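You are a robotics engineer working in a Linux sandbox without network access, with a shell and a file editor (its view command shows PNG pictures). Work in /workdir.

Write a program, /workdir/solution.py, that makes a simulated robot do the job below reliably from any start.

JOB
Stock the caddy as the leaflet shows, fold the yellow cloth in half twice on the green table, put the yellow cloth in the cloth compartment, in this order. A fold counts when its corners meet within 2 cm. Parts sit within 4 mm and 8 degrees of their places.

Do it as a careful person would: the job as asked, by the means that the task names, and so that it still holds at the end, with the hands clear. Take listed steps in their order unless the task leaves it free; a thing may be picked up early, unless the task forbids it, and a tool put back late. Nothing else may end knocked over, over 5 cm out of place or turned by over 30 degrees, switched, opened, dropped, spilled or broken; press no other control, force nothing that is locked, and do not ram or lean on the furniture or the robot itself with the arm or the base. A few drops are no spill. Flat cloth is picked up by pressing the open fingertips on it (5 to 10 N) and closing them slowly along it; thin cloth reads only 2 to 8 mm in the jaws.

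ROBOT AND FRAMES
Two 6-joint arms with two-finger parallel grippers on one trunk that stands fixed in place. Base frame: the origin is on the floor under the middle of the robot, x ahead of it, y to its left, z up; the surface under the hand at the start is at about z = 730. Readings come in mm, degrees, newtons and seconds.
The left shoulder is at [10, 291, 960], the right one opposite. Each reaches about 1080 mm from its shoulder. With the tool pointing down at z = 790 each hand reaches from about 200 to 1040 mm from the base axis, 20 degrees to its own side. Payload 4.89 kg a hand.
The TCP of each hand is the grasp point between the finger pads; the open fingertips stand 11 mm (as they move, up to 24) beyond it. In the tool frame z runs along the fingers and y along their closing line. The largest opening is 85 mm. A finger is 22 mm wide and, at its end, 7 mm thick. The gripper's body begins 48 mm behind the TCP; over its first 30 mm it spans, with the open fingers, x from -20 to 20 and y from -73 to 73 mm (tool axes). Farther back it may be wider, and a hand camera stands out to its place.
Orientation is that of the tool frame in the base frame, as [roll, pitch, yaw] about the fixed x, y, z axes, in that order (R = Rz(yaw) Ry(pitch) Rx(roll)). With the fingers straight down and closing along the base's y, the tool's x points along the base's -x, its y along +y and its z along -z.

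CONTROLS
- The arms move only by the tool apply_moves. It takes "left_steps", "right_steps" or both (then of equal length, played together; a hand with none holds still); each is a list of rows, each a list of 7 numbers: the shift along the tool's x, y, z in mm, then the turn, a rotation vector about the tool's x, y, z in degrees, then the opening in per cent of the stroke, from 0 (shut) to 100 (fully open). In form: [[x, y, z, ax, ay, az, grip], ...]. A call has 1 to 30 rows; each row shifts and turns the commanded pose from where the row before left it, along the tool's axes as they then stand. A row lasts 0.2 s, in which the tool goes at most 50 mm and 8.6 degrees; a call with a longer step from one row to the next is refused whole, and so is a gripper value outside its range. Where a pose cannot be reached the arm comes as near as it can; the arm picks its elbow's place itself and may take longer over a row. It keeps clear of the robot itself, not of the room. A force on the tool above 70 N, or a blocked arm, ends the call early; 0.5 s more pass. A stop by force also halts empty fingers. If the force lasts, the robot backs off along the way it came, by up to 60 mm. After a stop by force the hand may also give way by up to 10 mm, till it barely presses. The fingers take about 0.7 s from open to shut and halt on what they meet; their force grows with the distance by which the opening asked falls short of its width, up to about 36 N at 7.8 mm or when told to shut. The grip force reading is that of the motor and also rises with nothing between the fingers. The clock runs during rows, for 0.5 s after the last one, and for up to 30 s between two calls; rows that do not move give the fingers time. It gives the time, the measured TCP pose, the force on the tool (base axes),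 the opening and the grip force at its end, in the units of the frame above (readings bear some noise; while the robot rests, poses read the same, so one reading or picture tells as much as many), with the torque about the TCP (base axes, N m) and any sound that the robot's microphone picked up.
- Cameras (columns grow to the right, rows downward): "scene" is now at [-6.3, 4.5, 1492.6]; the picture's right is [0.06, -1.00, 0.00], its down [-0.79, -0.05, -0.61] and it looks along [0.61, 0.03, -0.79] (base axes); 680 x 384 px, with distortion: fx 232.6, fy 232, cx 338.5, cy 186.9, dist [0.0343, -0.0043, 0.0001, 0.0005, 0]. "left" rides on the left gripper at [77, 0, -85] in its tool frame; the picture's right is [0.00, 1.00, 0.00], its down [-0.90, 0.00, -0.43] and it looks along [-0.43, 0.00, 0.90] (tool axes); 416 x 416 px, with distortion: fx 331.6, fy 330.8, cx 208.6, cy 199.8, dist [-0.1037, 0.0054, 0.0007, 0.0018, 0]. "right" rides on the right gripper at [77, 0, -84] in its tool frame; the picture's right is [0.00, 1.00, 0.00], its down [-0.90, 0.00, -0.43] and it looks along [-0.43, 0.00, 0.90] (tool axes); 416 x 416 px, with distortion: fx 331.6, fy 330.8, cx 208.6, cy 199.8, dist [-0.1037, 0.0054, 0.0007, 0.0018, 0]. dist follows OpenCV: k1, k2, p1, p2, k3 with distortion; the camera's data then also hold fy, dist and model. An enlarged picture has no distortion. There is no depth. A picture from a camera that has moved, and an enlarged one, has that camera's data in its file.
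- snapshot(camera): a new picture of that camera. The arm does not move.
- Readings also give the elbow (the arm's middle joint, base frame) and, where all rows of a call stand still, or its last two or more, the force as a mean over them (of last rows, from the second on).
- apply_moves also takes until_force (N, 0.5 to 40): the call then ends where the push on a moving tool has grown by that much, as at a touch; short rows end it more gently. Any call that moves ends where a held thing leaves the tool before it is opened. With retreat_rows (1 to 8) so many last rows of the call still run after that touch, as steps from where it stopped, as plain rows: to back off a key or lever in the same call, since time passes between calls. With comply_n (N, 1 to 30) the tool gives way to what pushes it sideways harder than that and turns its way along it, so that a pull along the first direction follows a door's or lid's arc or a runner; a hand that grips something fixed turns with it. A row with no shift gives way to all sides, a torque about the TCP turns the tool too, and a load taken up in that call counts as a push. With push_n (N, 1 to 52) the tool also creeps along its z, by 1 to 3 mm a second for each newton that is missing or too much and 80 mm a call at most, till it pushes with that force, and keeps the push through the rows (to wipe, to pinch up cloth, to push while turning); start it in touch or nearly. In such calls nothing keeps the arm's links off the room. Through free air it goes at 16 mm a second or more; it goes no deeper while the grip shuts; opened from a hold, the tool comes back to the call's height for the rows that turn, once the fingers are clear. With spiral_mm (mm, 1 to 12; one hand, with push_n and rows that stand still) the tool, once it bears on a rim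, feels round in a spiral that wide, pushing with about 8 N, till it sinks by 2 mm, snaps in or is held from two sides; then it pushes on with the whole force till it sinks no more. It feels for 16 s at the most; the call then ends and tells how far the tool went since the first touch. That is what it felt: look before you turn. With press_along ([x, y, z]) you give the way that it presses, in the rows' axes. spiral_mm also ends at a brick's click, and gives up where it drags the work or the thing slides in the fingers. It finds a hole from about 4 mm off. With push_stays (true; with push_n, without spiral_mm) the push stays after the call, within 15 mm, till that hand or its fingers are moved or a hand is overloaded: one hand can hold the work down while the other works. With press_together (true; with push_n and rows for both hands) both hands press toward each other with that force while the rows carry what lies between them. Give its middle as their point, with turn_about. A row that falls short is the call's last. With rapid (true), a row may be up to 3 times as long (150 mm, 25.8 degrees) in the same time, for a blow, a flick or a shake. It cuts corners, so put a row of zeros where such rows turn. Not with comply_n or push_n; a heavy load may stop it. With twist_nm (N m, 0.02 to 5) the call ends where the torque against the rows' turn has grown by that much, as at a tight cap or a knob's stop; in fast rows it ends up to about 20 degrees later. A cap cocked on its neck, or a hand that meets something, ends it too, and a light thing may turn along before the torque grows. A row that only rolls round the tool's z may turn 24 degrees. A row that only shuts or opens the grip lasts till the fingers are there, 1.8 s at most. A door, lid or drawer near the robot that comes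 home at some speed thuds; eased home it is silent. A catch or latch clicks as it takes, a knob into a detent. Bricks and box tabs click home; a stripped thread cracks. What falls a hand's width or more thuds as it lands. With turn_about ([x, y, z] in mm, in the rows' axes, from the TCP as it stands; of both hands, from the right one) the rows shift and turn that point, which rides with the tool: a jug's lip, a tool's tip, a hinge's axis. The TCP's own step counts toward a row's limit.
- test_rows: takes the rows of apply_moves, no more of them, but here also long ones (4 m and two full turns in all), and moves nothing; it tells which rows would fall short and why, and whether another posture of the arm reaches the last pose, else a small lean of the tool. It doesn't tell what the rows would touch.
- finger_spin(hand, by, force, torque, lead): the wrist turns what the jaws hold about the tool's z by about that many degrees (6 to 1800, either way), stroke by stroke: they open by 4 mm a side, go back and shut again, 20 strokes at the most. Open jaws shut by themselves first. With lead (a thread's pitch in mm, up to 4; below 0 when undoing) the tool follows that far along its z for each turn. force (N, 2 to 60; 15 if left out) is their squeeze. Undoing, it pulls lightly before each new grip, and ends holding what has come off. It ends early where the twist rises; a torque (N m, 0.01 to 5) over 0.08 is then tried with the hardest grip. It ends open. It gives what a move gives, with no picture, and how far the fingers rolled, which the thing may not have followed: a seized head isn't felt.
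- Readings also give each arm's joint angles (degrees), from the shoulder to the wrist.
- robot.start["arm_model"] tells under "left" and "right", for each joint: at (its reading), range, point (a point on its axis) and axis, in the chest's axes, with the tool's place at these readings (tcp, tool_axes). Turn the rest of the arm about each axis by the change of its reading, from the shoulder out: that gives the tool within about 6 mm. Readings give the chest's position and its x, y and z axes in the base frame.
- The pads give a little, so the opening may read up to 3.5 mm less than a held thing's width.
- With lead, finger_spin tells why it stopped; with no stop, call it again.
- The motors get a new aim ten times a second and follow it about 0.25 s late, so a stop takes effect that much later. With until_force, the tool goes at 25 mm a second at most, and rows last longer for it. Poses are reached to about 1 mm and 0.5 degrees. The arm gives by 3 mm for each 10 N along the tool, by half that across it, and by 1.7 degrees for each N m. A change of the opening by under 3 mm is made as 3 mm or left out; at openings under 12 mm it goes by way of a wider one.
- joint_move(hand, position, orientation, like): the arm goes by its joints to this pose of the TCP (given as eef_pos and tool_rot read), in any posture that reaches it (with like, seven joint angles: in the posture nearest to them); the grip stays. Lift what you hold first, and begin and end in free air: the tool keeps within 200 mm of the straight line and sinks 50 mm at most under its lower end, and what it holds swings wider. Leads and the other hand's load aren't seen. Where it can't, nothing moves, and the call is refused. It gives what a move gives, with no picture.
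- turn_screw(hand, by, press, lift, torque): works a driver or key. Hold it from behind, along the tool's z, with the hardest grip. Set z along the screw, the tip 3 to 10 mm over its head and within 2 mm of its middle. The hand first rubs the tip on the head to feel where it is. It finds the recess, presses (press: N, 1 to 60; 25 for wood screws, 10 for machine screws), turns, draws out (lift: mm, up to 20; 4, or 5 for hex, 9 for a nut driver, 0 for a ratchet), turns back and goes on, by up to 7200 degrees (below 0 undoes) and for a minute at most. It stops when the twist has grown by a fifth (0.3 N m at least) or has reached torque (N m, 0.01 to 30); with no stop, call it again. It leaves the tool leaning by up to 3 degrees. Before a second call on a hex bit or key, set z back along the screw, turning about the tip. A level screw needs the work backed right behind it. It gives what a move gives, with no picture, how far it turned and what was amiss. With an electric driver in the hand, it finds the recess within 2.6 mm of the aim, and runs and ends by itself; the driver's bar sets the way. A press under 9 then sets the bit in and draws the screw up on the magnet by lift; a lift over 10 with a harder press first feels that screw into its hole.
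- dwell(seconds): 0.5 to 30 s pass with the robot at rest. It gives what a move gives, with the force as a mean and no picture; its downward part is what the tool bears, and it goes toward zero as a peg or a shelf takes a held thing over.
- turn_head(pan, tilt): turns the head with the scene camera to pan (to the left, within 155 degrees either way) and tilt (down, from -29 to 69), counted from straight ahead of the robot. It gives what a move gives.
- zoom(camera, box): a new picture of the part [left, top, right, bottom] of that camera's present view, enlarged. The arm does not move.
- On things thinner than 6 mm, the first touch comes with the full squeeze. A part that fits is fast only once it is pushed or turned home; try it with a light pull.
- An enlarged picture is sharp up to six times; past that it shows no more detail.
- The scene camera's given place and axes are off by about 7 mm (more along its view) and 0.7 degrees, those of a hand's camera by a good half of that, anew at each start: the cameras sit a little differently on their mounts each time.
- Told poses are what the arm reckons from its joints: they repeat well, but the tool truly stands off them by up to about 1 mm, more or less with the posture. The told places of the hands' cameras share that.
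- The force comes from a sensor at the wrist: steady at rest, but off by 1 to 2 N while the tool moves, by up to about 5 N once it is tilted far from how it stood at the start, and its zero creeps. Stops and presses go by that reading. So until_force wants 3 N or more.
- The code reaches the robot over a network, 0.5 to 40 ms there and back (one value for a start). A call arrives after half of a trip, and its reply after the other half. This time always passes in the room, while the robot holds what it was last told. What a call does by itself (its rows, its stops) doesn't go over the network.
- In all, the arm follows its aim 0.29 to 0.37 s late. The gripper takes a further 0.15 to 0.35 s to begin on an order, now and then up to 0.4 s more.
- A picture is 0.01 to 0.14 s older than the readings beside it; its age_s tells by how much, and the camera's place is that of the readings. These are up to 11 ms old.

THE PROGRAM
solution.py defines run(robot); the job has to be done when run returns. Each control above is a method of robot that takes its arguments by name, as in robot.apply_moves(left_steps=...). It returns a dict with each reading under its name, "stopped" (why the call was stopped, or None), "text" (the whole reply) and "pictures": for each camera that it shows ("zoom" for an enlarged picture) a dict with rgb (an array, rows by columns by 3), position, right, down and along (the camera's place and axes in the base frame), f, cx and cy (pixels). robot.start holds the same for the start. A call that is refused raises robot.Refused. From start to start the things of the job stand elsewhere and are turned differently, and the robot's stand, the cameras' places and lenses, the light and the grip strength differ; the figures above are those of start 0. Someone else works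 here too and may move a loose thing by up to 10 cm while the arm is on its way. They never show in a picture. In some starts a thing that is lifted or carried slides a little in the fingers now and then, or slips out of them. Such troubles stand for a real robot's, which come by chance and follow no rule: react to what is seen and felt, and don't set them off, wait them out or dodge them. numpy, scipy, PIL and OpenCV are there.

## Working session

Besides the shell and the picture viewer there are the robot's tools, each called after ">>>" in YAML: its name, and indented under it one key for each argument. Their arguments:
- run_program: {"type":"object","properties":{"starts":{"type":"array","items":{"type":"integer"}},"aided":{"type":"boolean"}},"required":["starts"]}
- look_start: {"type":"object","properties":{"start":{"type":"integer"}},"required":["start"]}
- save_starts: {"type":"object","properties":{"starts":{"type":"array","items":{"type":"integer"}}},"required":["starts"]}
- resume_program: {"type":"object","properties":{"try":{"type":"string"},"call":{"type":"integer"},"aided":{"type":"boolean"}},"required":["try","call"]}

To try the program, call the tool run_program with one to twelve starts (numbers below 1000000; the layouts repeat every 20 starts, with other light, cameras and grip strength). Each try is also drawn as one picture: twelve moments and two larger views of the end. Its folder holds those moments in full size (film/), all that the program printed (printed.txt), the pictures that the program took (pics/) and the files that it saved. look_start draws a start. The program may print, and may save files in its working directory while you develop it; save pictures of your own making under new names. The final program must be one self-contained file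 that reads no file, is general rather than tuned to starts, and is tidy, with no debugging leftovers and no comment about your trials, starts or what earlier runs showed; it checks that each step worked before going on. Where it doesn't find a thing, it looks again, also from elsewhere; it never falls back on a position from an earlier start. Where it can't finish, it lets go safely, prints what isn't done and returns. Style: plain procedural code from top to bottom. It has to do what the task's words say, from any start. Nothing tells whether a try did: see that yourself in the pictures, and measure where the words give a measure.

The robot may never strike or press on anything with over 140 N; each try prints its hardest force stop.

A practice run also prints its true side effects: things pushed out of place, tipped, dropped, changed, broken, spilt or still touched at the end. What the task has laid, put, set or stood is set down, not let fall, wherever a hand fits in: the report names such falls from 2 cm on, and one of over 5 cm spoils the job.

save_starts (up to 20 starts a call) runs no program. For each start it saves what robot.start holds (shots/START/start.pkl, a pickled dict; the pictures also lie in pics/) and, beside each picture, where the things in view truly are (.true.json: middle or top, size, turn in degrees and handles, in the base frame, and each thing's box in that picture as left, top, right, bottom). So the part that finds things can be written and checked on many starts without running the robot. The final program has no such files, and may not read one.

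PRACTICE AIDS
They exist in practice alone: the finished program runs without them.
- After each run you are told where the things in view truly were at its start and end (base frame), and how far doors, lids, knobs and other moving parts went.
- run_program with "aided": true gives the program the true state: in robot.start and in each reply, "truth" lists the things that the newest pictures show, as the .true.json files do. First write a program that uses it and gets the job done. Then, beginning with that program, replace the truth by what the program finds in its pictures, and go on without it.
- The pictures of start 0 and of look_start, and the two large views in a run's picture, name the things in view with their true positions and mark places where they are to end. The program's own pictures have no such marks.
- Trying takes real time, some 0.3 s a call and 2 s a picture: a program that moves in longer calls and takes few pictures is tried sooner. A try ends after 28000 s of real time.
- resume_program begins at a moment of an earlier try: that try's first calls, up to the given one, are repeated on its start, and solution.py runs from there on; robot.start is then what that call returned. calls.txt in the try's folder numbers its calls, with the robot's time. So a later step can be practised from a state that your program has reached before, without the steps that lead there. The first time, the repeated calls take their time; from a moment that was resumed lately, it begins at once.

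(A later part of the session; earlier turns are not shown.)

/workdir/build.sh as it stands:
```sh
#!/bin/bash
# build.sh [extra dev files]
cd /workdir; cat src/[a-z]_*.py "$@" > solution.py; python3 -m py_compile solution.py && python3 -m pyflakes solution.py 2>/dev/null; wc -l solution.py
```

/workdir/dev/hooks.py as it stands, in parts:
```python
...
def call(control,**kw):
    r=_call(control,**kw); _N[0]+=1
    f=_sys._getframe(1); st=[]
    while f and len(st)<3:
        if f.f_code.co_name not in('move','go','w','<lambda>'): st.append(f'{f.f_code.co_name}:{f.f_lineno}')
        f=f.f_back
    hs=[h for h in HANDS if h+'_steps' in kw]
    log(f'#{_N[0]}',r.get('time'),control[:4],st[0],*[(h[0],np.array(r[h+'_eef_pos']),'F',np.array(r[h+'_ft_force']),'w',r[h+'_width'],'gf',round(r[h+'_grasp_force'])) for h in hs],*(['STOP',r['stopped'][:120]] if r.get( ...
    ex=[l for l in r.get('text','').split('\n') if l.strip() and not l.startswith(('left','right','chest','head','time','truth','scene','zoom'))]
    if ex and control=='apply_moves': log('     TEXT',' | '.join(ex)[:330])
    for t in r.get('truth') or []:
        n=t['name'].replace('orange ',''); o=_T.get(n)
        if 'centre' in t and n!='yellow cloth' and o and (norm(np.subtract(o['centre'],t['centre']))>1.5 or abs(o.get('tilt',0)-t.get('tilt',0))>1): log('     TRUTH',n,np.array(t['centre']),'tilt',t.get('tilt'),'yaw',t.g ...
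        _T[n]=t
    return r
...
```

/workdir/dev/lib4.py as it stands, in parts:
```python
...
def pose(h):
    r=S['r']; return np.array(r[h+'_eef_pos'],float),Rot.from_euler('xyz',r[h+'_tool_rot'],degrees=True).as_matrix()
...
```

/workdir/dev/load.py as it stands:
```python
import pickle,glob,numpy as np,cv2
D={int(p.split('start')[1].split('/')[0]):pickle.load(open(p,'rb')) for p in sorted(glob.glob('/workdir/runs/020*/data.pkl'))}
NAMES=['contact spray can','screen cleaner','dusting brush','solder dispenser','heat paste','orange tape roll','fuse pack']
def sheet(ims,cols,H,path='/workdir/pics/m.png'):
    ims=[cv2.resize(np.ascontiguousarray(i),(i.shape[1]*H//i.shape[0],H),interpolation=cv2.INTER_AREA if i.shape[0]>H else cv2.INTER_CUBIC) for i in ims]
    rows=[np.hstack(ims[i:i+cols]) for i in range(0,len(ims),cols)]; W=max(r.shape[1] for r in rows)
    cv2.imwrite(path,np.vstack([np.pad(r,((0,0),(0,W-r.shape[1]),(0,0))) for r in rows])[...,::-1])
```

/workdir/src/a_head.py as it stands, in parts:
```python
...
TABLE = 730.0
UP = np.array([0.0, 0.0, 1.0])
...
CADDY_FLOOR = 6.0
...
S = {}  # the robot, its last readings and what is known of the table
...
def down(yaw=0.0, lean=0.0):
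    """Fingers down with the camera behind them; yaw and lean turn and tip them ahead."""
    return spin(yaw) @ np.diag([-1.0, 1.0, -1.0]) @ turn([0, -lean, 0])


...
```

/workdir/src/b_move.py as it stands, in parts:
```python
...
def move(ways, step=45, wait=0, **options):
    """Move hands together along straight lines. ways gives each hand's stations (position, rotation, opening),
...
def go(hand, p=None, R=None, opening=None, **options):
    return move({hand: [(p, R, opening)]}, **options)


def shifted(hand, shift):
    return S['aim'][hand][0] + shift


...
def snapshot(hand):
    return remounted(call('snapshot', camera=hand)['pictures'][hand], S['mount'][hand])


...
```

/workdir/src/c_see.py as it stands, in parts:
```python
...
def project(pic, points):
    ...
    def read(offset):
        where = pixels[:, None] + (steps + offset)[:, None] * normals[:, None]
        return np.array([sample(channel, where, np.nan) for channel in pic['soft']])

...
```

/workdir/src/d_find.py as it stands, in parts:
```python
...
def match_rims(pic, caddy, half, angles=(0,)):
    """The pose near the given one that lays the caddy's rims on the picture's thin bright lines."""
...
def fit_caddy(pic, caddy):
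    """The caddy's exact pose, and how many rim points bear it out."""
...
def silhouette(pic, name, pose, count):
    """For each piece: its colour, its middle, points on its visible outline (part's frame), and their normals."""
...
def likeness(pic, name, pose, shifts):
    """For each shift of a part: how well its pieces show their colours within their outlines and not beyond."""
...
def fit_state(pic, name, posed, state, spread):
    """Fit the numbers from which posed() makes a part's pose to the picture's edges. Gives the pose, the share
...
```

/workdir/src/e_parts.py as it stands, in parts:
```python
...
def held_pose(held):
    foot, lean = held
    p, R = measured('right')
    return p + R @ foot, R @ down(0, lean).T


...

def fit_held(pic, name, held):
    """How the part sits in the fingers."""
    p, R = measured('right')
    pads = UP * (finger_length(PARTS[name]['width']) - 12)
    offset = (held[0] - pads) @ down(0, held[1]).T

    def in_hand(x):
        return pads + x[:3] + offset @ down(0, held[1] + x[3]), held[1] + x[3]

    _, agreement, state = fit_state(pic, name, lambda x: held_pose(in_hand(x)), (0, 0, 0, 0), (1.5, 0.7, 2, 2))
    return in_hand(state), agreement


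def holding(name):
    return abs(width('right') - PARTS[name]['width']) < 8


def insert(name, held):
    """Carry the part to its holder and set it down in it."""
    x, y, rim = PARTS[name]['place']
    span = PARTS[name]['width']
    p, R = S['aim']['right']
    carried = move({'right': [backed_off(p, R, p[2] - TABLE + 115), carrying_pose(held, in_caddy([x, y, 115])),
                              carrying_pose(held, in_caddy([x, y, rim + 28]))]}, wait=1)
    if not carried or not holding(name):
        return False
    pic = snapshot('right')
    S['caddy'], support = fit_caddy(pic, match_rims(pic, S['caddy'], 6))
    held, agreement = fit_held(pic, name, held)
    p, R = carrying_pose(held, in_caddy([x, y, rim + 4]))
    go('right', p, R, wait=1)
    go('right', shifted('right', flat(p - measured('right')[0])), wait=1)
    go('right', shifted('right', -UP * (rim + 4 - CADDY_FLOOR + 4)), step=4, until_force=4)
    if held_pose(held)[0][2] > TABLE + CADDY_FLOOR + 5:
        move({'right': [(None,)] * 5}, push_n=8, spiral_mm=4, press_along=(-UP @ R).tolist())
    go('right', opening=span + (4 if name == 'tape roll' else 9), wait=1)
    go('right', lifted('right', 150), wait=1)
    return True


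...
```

```bash
cd /workdir; cut -c1-230 runs/021_start23/log.txt | head -150; cat runs/021_start23/printed.txt
```

```text
#1 2.7 appl survey:660 (l [430.2 479.9 1050.3] F [0.20 -0.60 -0.10] w 85.2 gf 0) (r [399.7 -639.4 1050.1] F [0.60 1.00 0.20] w 85.2 gf 0)
     TRUTH folded blue t-shirt [684.0 -712.0 739.0] tilt 0 yaw -91.0 was [688.0 -702.0 759.0]
#2 None snap head_picture:280
     TRUTH folded blue t-shirt [688.0 -702.0 759.0] tilt 0 yaw -89.0 was [684.0 -712.0 739.0]
     TRUTH folded blue t-shirt [684.0 -712.0 739.0] tilt 0 yaw -91.0 was [688.0 -702.0 759.0]
#3 None zoom head_picture:286
     TRUTH folded blue t-shirt [688.0 -702.0 759.0] tilt 0 yaw -89.0 was [684.0 -712.0 739.0]
     TRUTH folded blue t-shirt [684.0 -712.0 739.0] tilt 0 yaw -91.0 was [688.0 -702.0 759.0]
    fit_caddy -> ([639.3 -86.8 0.30] 128)
#4 7.1 appl calibrate:637 (l [581.4 -36.8 905.4] F [-0.10 -0.50 -0.10] w 85.2 gf 0)
     TRUTH folded blue t-shirt [688.0 -702.0 759.0] tilt 0 yaw -89.0 was [684.0 -712.0 739.0]
     TRUTH folded blue t-shirt [684.0 -712.0 739.0] tilt 0 yaw -91.0 was [688.0 -702.0 759.0]
#5 None snap calibrate:638
     TRUTH folded blue t-shirt [688.0 -702.0 759.0] tilt 0 yaw -89.0 was [684.0 -712.0 739.0]
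     TRUTH folded blue t-shirt [684.0 -712.0 739.0] tilt 0 yaw -91.0 was [688.0 -702.0 759.0]
#6 10.2 appl calibrate:637 (l [530.6 -87.6 906.1] F [0.70 0.00 0.00] w 85.2 gf 0)
     TRUTH folded blue t-shirt [688.0 -702.0 759.0] tilt 0 yaw -89.0 was [684.0 -712.0 739.0]
     TRUTH folded blue t-shirt [684.0 -712.0 739.0] tilt 0 yaw -91.0 was [688.0 -702.0 759.0]
#7 None snap calibrate:638
     TRUTH folded blue t-shirt [688.0 -702.0 759.0] tilt 0 yaw -89.0 was [684.0 -712.0 739.0]
     TRUTH folded blue t-shirt [684.0 -712.0 739.0] tilt 0 yaw -91.0 was [688.0 -702.0 759.0]
#8 13.8 appl calibrate:637 (l [590.0 -164.1 901.7] F [-0.80 -0.10 0.10] w 85.2 gf 0)
     TRUTH folded blue t-shirt [688.0 -702.0 759.0] tilt 0 yaw -89.0 was [684.0 -712.0 739.0]
     TRUTH folded blue t-shirt [684.0 -712.0 739.0] tilt 0 yaw -91.0 was [688.0 -702.0 759.0]
#9 None snap calibrate:638
     TRUTH folded blue t-shirt [688.0 -702.0 759.0] tilt 0 yaw -89.0 was [684.0 -712.0 739.0]
     TRUTH folded blue t-shirt [684.0 -712.0 739.0] tilt 0 yaw -91.0 was [688.0 -702.0 759.0]
    fit_mount -> ([-2.4 -2.2 2.8 -0.48 -0.30 0.00] [653.2 -91.2 -0.08] 573)
#10 19.3 appl park:265 (l [429.2 479.7 1048.5] F [0.30 -0.90 -0.50] w 85.2 gf 0)
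     TRUTH folded blue t-shirt [688.0 -702.0 759.0] tilt 0 yaw -89.0 was [684.0 -712.0 739.0]
     TRUTH folded blue t-shirt [684.0 -712.0 739.0] tilt 0 yaw -91.0 was [688.0 -702.0 759.0]
#11 23.0 appl calibrate:637 (r [595.0 -141.2 905.7] F [0.10 0.10 -0.10] w 85.2 gf 0)
#12 None snap calibrate:638
#13 26.4 appl calibrate:637 (r [543.9 -90.7 905.6] F [1.30 -0.30 -1.00] w 85.2 gf 0)
#14 None snap calibrate:638
#15 29.9 appl calibrate:637 (r [602.9 -13.7 901.8] F [0.50 0.40 0.30] w 85.2 gf 0)
#16 None snap calibrate:638
    fit_mount -> ([-1.48 2.1 -4.5 0.06 0.17 0.08] [653.8 -91.3 -0.09] 597)
#17 35.0 appl park:265 (r [399.2 -639.6 1049.8] F [0.50 0.80 -0.40] w 85.2 gf 0)
     TRUTH folded blue t-shirt [688.0 -702.0 759.0] tilt 0 yaw -89.0 was [684.0 -712.0 739.0]
     TRUTH folded blue t-shirt [684.0 -712.0 739.0] tilt 0 yaw -91.0 was [688.0 -702.0 759.0]
#18 None snap head_picture:280
     TRUTH folded blue t-shirt [688.0 -702.0 759.0] tilt 0 yaw -89.0 was [684.0 -712.0 739.0]
     TRUTH folded blue t-shirt [684.0 -712.0 739.0] tilt 0 yaw -91.0 was [688.0 -702.0 759.0]
#19 None zoom head_picture:286
     TRUTH folded blue t-shirt [688.0 -702.0 759.0] tilt 0 yaw -89.0 was [684.0 -712.0 739.0]
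     TRUTH folded blue t-shirt [684.0 -712.0 739.0] tilt 0 yaw -91.0 was [688.0 -702.0 759.0]
    fit_caddy -> ([639.3 -86.7 0.34] 132)
    table_bounds -> (456.8 -487.3 628.7)
    find_leaflet -> (0.91 ([901.8 -111.3 730.0] 1.5))
#20 None zoom head_picture:286
     TRUTH folded blue t-shirt [688.0 -702.0 759.0] tilt 0 yaw -89.0 was [684.0 -712.0 739.0]
     TRUTH folded blue t-shirt [684.0 -712.0 739.0] tilt 0 yaw -91.0 was [688.0 -702.0 759.0]
    plan_grasp dusting brush -> (0 0)
#21 42.7 appl pick:745 (r [552.7 -337.8 878.9] F [0.50 0.60 -0.50] w 42.3 gf 0)
     TRUTH folded blue t-shirt [688.0 -702.0 759.0] tilt 0 yaw -89.0 was [684.0 -712.0 739.0]
     TRUTH folded blue t-shirt [684.0 -712.0 739.0] tilt 0 yaw -91.0 was [688.0 -702.0 759.0]
#22 None snap snapshot:274
     TRUTH folded blue t-shirt [688.0 -702.0 759.0] tilt 0 yaw -89.0 was [684.0 -712.0 739.0]
     TRUTH folded blue t-shirt [684.0 -712.0 739.0] tilt 0 yaw -91.0 was [688.0 -702.0 759.0]
    fit_resting dusting brush -> (0.93 err [0.40 -0.33 -0.75])
    fit_resting solder dispenser -> (0.50 err [3.9 -4.0 -0.50])
    parts_from_hand -> (dusting brush)
    plan_grasp dusting brush -> (0 0)
#23 44.2 appl pick:753 (r [552.1 -339.9 839.7] F [1.10 0.00 0.00] w 42.3 gf 0)
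     TRUTH folded blue t-shirt [688.0 -702.0 759.0] tilt 0 yaw -89.0 was [684.0 -712.0 739.0]
     TRUTH folded blue t-shirt [684.0 -712.0 739.0] tilt 0 yaw -91.0 was [688.0 -702.0 759.0]
#24 47.3 appl pick:754 (r [552.0 -340.2 779.3] F [0.40 0.50 0.10] w 42.3 gf 0)
     TRUTH folded blue t-shirt [688.0 -702.0 759.0] tilt 0 yaw -89.0 was [684.0 -712.0 739.0]
     TRUTH folded blue t-shirt [684.0 -712.0 739.0] tilt 0 yaw -91.0 was [688.0 -702.0 759.0]
#25 49.5 appl pick:755 (r [552.0 -340.2 779.3] F [0.30 0.50 0.00] w 24.8 gf 35)
     TRUTH folded blue t-shirt [688.0 -702.0 759.0] tilt 0 yaw -89.0 was [684.0 -712.0 739.0]
     TRUTH folded blue t-shirt [684.0 -712.0 739.0] tilt 0 yaw -91.0 was [688.0 -702.0 759.0]
#26 52.5 appl insert:799 (r [598.9 -150.8 834.3] F [1.20 0.20 -0.40] w 24.8 gf 35)
     TRUTH dusting brush [599.0 -151.0 823.0] tilt 0 yaw 93.0 was [552.0 -340.0 768.0]
#27 None snap snapshot:274
    fit_caddy -> ([653.7 -91.0 -0.02] 154)
    fit_held dusting brush -> (0.87 d [1.7 -0.40 -4.6] -1.6 err [-2.5 -0.17 3.8])
#28 53.7 appl insert:807 (r [601.2 -150.1 805.6] F [0.10 1.20 -0.10] w 24.8 gf 35)
     TRUTH dusting brush [601.0 -150.0 794.0] tilt 2 yaw 93.0 was [599.0 -151.0 823.0]
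#29 54.8 appl insert:808 (r [602.5 -149.7 806.0] F [-1.5 0.10 0.70] w 24.8 gf 35)
#30 55.9 appl insert:809 (r [602.2 -149.7 805.7] F [-0.60 0.00 0.40] w 24.8 gf 34) STOP stopped in row 3 (right hand): the force on the tool changed by as much as was asked; the commanded pose now lies on the
     TEXT stopped in row 3 (right hand): the force on the tool changed by as much as was asked; the commanded pose now lies on the row's line, as far along as the tool got
#31 59.5 appl insert:811 (r [601.3 -149.6 785.6] F [-0.40 0.50 0.50] w 24.8 gf 34) STOP stopped in row 5 (right hand): it sank and bears again, or is held from two sides; the commanded pose is now the measure
     TEXT the right tool went since the first touch: [-1.1, -0.1, -19.9] | stopped in row 5 (right hand): it sank and bears again, or is held from two sides; the commanded pose is now the measured one
     TRUTH dusting brush [601.0 -150.0 774.0] tilt 2 yaw 93.0 was [602.0 -150.0 794.0]
#32 61.0 appl insert:812 (r [601.2 -149.6 785.6] F [-0.20 0.70 -0.40] w 35.5 gf 0)
     TRUTH dusting brush [599.0 -150.0 774.0] tilt 0 yaw 93.0 was [601.0 -150.0 774.0]
#33 62.6 appl insert:813 (r [601.0 -149.9 879.9] F [0.60 0.90 -0.80] w 35.5 gf 0)
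#34 None snap snapshot:274
    fit_resting dusting brush -> (0.79 err [1.07 -0.37 -0.75])
    seated dusting brush -> True
    plan_grasp screen cleaner -> (0 0)
#35 64.5 appl pick:745 (r [649.0 -278.9 879.9] F [0.90 0.70 0.10] w 46.4 gf 0)
     TRUTH folded blue t-shirt [688.0 -702.0 759.0] tilt 0 yaw -89.0 was [684.0 -712.0 739.0]
#36 None snap snapshot:274
    fit_resting screen cleaner -> (0.96 err [0.47 -0.97 -0.75])
    fit_resting fuse pack -> (0.88 err [0.70 -0.88 -0.50])
    fit_resting solder dispenser -> (0.64 err [0.70 -0.32 -0.50])
    parts_from_hand -> (screen cleaner fuse pack)
    plan_grasp screen cleaner -> (0 0)
#37 66.1 appl pick:753 (r [646.6 -279.5 854.2] F [0.10 0.80 -0.60] w 46.4 gf 0)
#38 69.3 appl pick:754 (r [646.7 -279.6 789.8] F [0.70 1.10 0.50] w 46.4 gf 0)
#39 71.4 appl pick:755 (r [646.6 -279.5 789.9] F [0.60 0.80 0.30] w 29.6 gf 43)
#40 74.3 appl insert:799 (r [600.3 -91.0 845.2] F [-0.20 0.30 -0.60] w 29.6 gf 43)
     TRUTH screen cleaner [599.0 -91.0 830.0] tilt 0 yaw -168.0 was [646.0 -279.0 775.0]
#41 None snap snapshot:274
    fit_caddy -> ([653.8 -91.2 -0.06] 170)
    fit_held screen cleaner -> (0.93 d [-0.59 -0.76 0.69] 0.32 err [1.9 -0.74 -1.14])
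#42 75.5 appl insert:807 (r [599.4 -90.2 822.3] F [0.70 1.20 -0.50] w 29.6 gf 43)
     TRUTH screen cleaner [598.0 -90.0 807.0] tilt 1 yaw -168.0 was [599.0 -91.0 830.0]
#43 76.7 appl insert:808 (r [599.4 -90.2 822.5] F [0.80 0.80 -0.40] w 29.6 gf 44)
#44 79.1 appl insert:809 (r [599.0 -90.3 795.9] F [0.60 0.70 0.40] w 29.6 gf 42) STOP stopped in row 8 (right hand): the force on the tool changed by as much as was asked; the commanded pose now lies on the
     TEXT stopped in row 8 (right hand): the force on the tool changed by as much as was asked; the commanded pose now lies on the row's line, as far along as the tool got
     TRUTH screen cleaner [598.0 -90.0 781.0] tilt 0 yaw -168.0 was [598.0 -90.0 807.0]
#45 80.6 appl insert:812 (r [599.0 -90.3 795.9] F [0.50 0.30 -0.20] w 39.3 gf 0)
#46 81.9 appl insert:813 (r [598.9 -90.6 880.2] F [0.00 -0.10 -0.60] w 39.3 gf 0)
#47 None snap snapshot:274
    fit_resting screen cleaner -> (0.80 err [0.44 -0.61 -0.75])
    seated screen cleaner -> True
    plan_grasp contact spray can -> (60 8)
#48 85.3 appl pick:745 (r [915.4 -370.6 880.5] F [-0.10 0.40 -0.30] w 51.2 gf 0)
#49 None snap snapshot:274
    fit_resting contact spray can -> (0.88 err [0.66 0.13 -0.50])
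    fit_resting heat paste -> (0.23 err [127.2 -166.3 -0.50])
    parts_from_hand -> (contact spray can)
    plan_grasp contact spray can -> (75 8)
#50 87.2 appl pick:753 (r [924.5 -372.1 860.6] F [0.00 -0.50 0.20] w 51.2 gf 0)
#51 90.4 appl pick:754 (r [926.8 -364.0 799.2] F [1.00 0.30 0.30] w 51.2 gf 0)
#52 91.9 appl pick:755 (r [926.8 -364.0 799.1] F [0.80 0.30 0.40] w 34.3 gf 36)
#53 96.0 appl insert:799 (r [598.4 -31.1 854.5] F [-0.10 1.00 -1.20] w 34.3 gf 36)
     TRUTH contact spray can [599.0 -31.0 833.0] tilt 0 yaw -34.0 was [927.0 -363.0 778.0]
#54 None snap snapshot:274
    fit_caddy -> ([654.1 -91.1 -0.16] 96)
    fit_held contact spray can -> (0.88 d [-1.9 -0.63 -0.43] -1.02 err [1.5 -0.79 0.58])
#55 97.3 appl insert:807 (r [598.4 -30.2 830.0] F [0.90 1.5 -1.5] w 34.3 gf 36)
     TRUTH contact spray can [599.0 -30.0 809.0] tilt 1 yaw -34.0 was [599.0 -31.0 833.0]
#56 98.4 appl insert:808 (r [598.4 -30.2 830.0] F [0.90 1.30 -1.6] w 34.3 gf 36)
#57 99.7 appl insert:809 (r [598.6 -30.0 824.8] F [1.5 0.70 -1.30] w 34.3 gf 36) STOP stopped in row 4 (right hand): the force on the tool changed by as much as was asked; the commanded pose now lies on the
     TEXT stopped in row 4 (right hand): the force on the tool changed by as much as was asked; the commanded pose now lies on the row's line, as far along as the tool got
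     TRUTH contact spray can [599.0 -30.0 803.0] tilt 1 yaw -34.0 was [599.0 -30.0 809.0]
#58 117.2 appl insert:811 (r [588.4 -34.2 805.0] F [9.2 -3.2 8.0] w 34.3 gf 36)
     TEXT the right tool went since the first touch: [-9.9, -4.3, -0.1]
     TRUTH contact spray can [589.0 -34.0 784.0] tilt 0 yaw -32.0 was [599.0 -30.0 803.0]
     TRUTH screen cleaner [591.0 -94.0 781.0] tilt 0 yaw -166.0 was [598.0 -90.0 781.0]
     TRUTH dusting brush [594.0 -154.0 774.0] tilt 0 yaw 95.0 was [599.0 -150.0 774.0]
     TRUTH grey caddy [646.0 -93.0 744.0] tilt 0 yaw -88.0 was [653.0 -90.0 744.0]
#59 119.8 appl insert:812 (r [588.5 -34.2 805.0] F [1.00 0.40 0.30] w 44.4 gf 0)
#60 121.1 appl insert:813 (r [585.6 -33.3 876.5] F [1.10 0.50 -0.70] w 44.4 gf 0)
#61 None snap snapshot:274
```

```bash
cd /workdir; sed -i "s/if 'centre' in t and n!='yellow cloth' and o/if 'centre' in t and n!='yellow cloth' and 'shirt' not in n and o/; s/if ex and control=='apply_moves': log('     TEXT',' | '.join(ex)\[:330\])/ex=[l for l in ex if not l.startswith('stopped')]\n    if ex and control=='apply_moves': log('     TEXT',' | '.join(ex)[:200])/; s/r\['stopped'\]\[:120\]/r['stopped'][15:80]/" dev/hooks.py
for s in 23 9; do grep -E "fit_held|fit_caddy|TEXT the|seated|caddy \[|fit_mount" runs/021_start$s/log.txt | cut -c1-120; done
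cd dev; cat > th.py <<'E'
from load import *
import sys
for f in('a_head','b_move','c_see','d_find','e_parts'): exec(open(f'../src/{f}.py').read())
out=[]
for p in sorted(glob.glob('../runs/021*/held.pkl')):
    for pic,name,held,(tp,tR),caddy,t in pickle.load(open(p,'rb')):
        im=cv2.resize(pic['rgb'],None,fx=2,fy=2,interpolation=cv2.INTER_CUBIC); pose=(tp+tR@held[0],tR@down(0,held[1]).T)
        for o in silhouette(pic,name,pose,50):
            for u in project(pic,pose[0]+o[2]@pose[1].T): cv2.circle(im,tuple(map(int,u*2+1)),1,(255,0,255),-1)
        out.append(im[160:832,200:632])
sheet(out,7,400)
E
python3 th.py
```

```text
    fit_caddy -> ([639.3 -86.8 0.30] 128)
    fit_mount -> ([-2.4 -2.2 2.8 -0.48 -0.30 0.00] [653.2 -91.2 -0.08] 573)
    fit_mount -> ([-1.48 2.1 -4.5 0.06 0.17 0.08] [653.8 -91.3 -0.09] 597)
    fit_caddy -> ([639.3 -86.7 0.34] 132)
    fit_caddy -> ([653.7 -91.0 -0.02] 154)
    fit_held dusting brush -> (0.87 d [1.7 -0.40 -4.6] -1.6 err [-2.5 -0.17 3.8])
     TEXT the right tool went since the first touch: [-1.1, -0.1, -19.9] | stopped in row 5 (right hand): it sank and be
    seated dusting brush -> True
    fit_caddy -> ([653.8 -91.2 -0.06] 170)
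    fit_held screen cleaner -> (0.93 d [-0.59 -0.76 0.69] 0.32 err [1.9 -0.74 -1.14])
    seated screen cleaner -> True
    fit_caddy -> ([654.1 -91.1 -0.16] 96)
    fit_held contact spray can -> (0.88 d [-1.9 -0.63 -0.43] -1.02 err [1.5 -0.79 0.58])
     TEXT the right tool went since the first touch: [-9.9, -4.3, -0.1]
     TRUTH grey caddy [646.0 -93.0 744.0] tilt 0 yaw -88.0 was [653.0 -90.0 744.0]
    seated contact spray can -> True
    fit_caddy -> ([646.0 -93.9 1.5] 126)
    fit_held fuse pack -> (0.86 d [-1.7 -0.48 0.24] 0.07 err [0.96 -0.41 -0.79])
    seated fuse pack -> True
    fit_caddy -> ([645.8 -93.5 1.46] 73)
    fit_held tape roll -> (0.96 d [-0.25 -0.28 0.39] -2.0 err [0.36 -0.09 -0.70])
    seated tape roll -> True
    fit_caddy -> ([645.7 -93.1 1.5] 71)
    fit_held heat paste -> (0.74 d [-2.8 -1.02 2.2] -1.7 err [3.3 -1.15 -2.5])
     TEXT the right tool went since the first touch: [1.9, 0.0, -13.3] | stopped in row 5 (right hand): it sank and bear
    seated heat paste -> True
    fit_caddy -> ([645.8 -93.8 1.36] 93)
    fit_held solder dispenser -> (0.87 d [0.18 -0.21 -0.21] 0.63 err [0.94 -0.60 -0.39])
    seated solder dispenser -> True
    fit_caddy -> ([750.2 -140.6 0.54] 226)
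    fit_mount -> ([1.9 1.9 -5.9 -0.13 -0.19 -0.25] [752.9 -140.6 -0.01] 604)
    fit_mount -> ([-4.7 -0.43 3.0 0.00 0.17 0.04] [753.0 -140.0 -0.03] 581)
    fit_caddy -> ([750.2 -140.5 0.54] 219)
    fit_caddy -> ([752.9 -140.2 0.01] 134)
    fit_held dusting brush -> (0.82 d [1.8 0.22 -4.1] -1.9 err [-2.7 0.03 3.0])
     TEXT the right tool went since the first touch: [-3.0, 2.2, -0.2] | stopped in row 5 (right hand): it sank and bear
     TRUTH grey caddy [752.0 -138.0 744.0] tilt 0 yaw -90.0 was [753.0 -140.0 744.0]
    seated dusting brush -> True
    fit_caddy -> ([752.2 -138.3 -0.31] 177)
    fit_held screen cleaner -> (0.93 d [-0.37 0.64 0.14] 0.30 err [-0.00 0.74 -1.19])
    seated screen cleaner -> True
    fit_caddy -> ([752.3 -138.3 -0.41] 129)
    fit_held contact spray can -> (0.88 d [-0.57 0.30 -0.12] -0.47 err [0.74 0.33 -0.79])
    seated contact spray can -> True
    fit_caddy -> ([751.9 -138.1 -0.17] 122)
    fit_held fuse pack -> (0.92 d [-0.26 0.35 0.73] 0.67 err [0.14 0.56 -1.04])
    seated fuse pack -> True
    fit_caddy -> ([751.7 -137.7 -0.18] 76)
    fit_held tape roll -> (0.98 d [-0.31 0.47 -0.11] -1.45 err [0.03 0.77 -0.29])
    seated tape roll -> True
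    fit_caddy -> ([751.9 -137.8 -0.26] 83)
    fit_held heat paste -> (0.70 d [-1.23 0.26 1.08] -0.39 err [1.5 0.08 -1.6])
     TEXT the right tool went since the first touch: [-9.8, -5.7, -0.1]
     TRUTH grey caddy [743.0 -143.0 744.0] tilt 0 yaw -90.0 was [752.0 -138.0 744.0]
    seated heat paste -> False
    fit_caddy -> ([742.7 -143.1 -0.22] 105)
    fit_held solder dispenser -> (0.77 d [4.7 0.08 -3.8] 2.3 err [-4.1 0.42 2.4])
     TEXT the right tool went since the first touch: [-3.5, -1.0, -17.5] | stopped in row 5 (right hand): it sank and be
    seated solder dispenser -> True
```

View /workdir/pics/m.png

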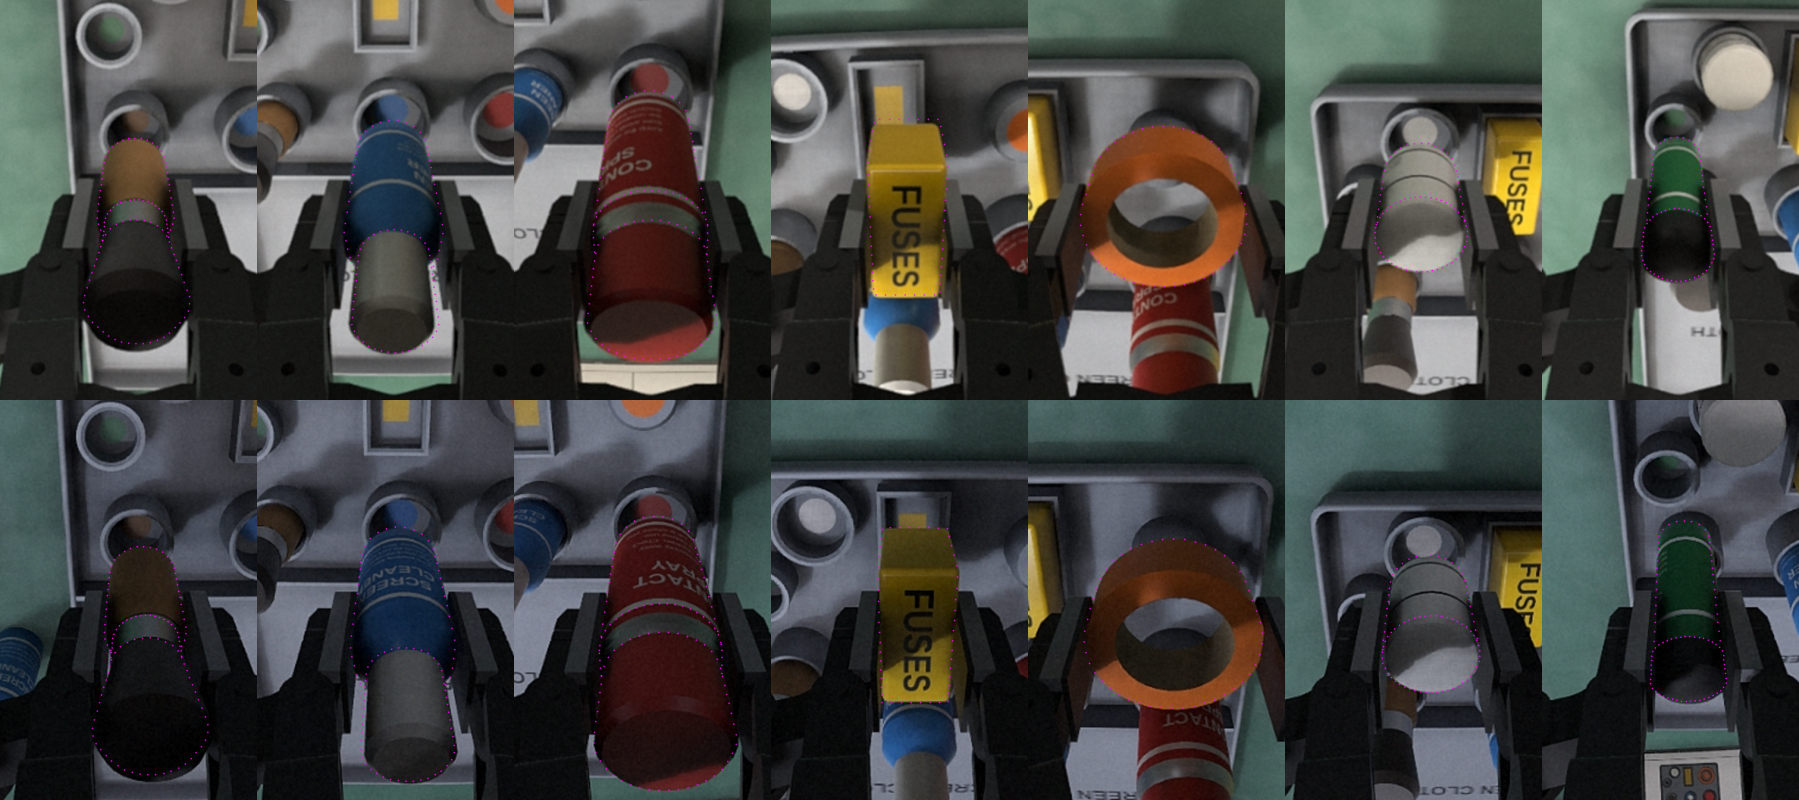

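```bash
cd /workdir/src; python3 - <<'E'
s=open('e_parts.py').read()
i=s.index("def fit_held"); j=s.index("def holding")
s=s[:i]+'''def fit_held(pic, name, held):
    """How the part sits in the fingers: it may have slid down in them."""
    foot, lean = held
    axis = down(0, lean)[2]
    slides = np.arange(-2, 26, 2.0)
    scores = likeness(pic, name, held_pose(held), -slides[:, None] * UP)
    fits = []
    for slide in {0.0, slides[scores.argmax()]}:
        _, agreement, (y, z) = fit_state(pic, name, lambda x: held_pose((foot + [0, x[0], 0] - x[1] * axis, lean)),
                                         (0, slide), (0.5, 3))
        fits.append((agreement, y, z))
    agreement, y, z = max(fits)
    return (foot + [0, y, 0] - z * axis, lean), agreement


'''+s[j:]
s=s.replace('''    go('right', shifted('right', -UP * (rim + 4 - CADDY_FLOOR + 4)), step=4, until_force=4)
    if held_pose(held)[0][2] > TABLE + CADDY_FLOOR + 5:
        move({'right': [(None,)] * 5}, push_n=8, spiral_mm=4, press_along=(-UP @ R).tolist())
''','''    go('right', shifted('right', -UP * (rim + 4 - CADDY_FLOOR + 6)), step=4, until_force=6)
    for feeling in ({}, {'spiral_mm': 4}):
        if held_pose(held)[0][2] > TABLE + CADDY_FLOOR + 6:
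            move({'right': [(None,)] * 6}, push_n=9, press_along=(-UP @ R).tolist(), **feeling)
''')
s=s.replace('''    pic = snapshot('right')
    place =''','''    pic = snapshot('right')
    S['caddy'], support = fit_caddy(pic, match_rims(pic, S['caddy'], 15, (-2, 0, 2)))
    place =''')
open('e_parts.py','w').write(s)
E
../build.sh dev/hooks.py
```

```text
898 solution.py
```

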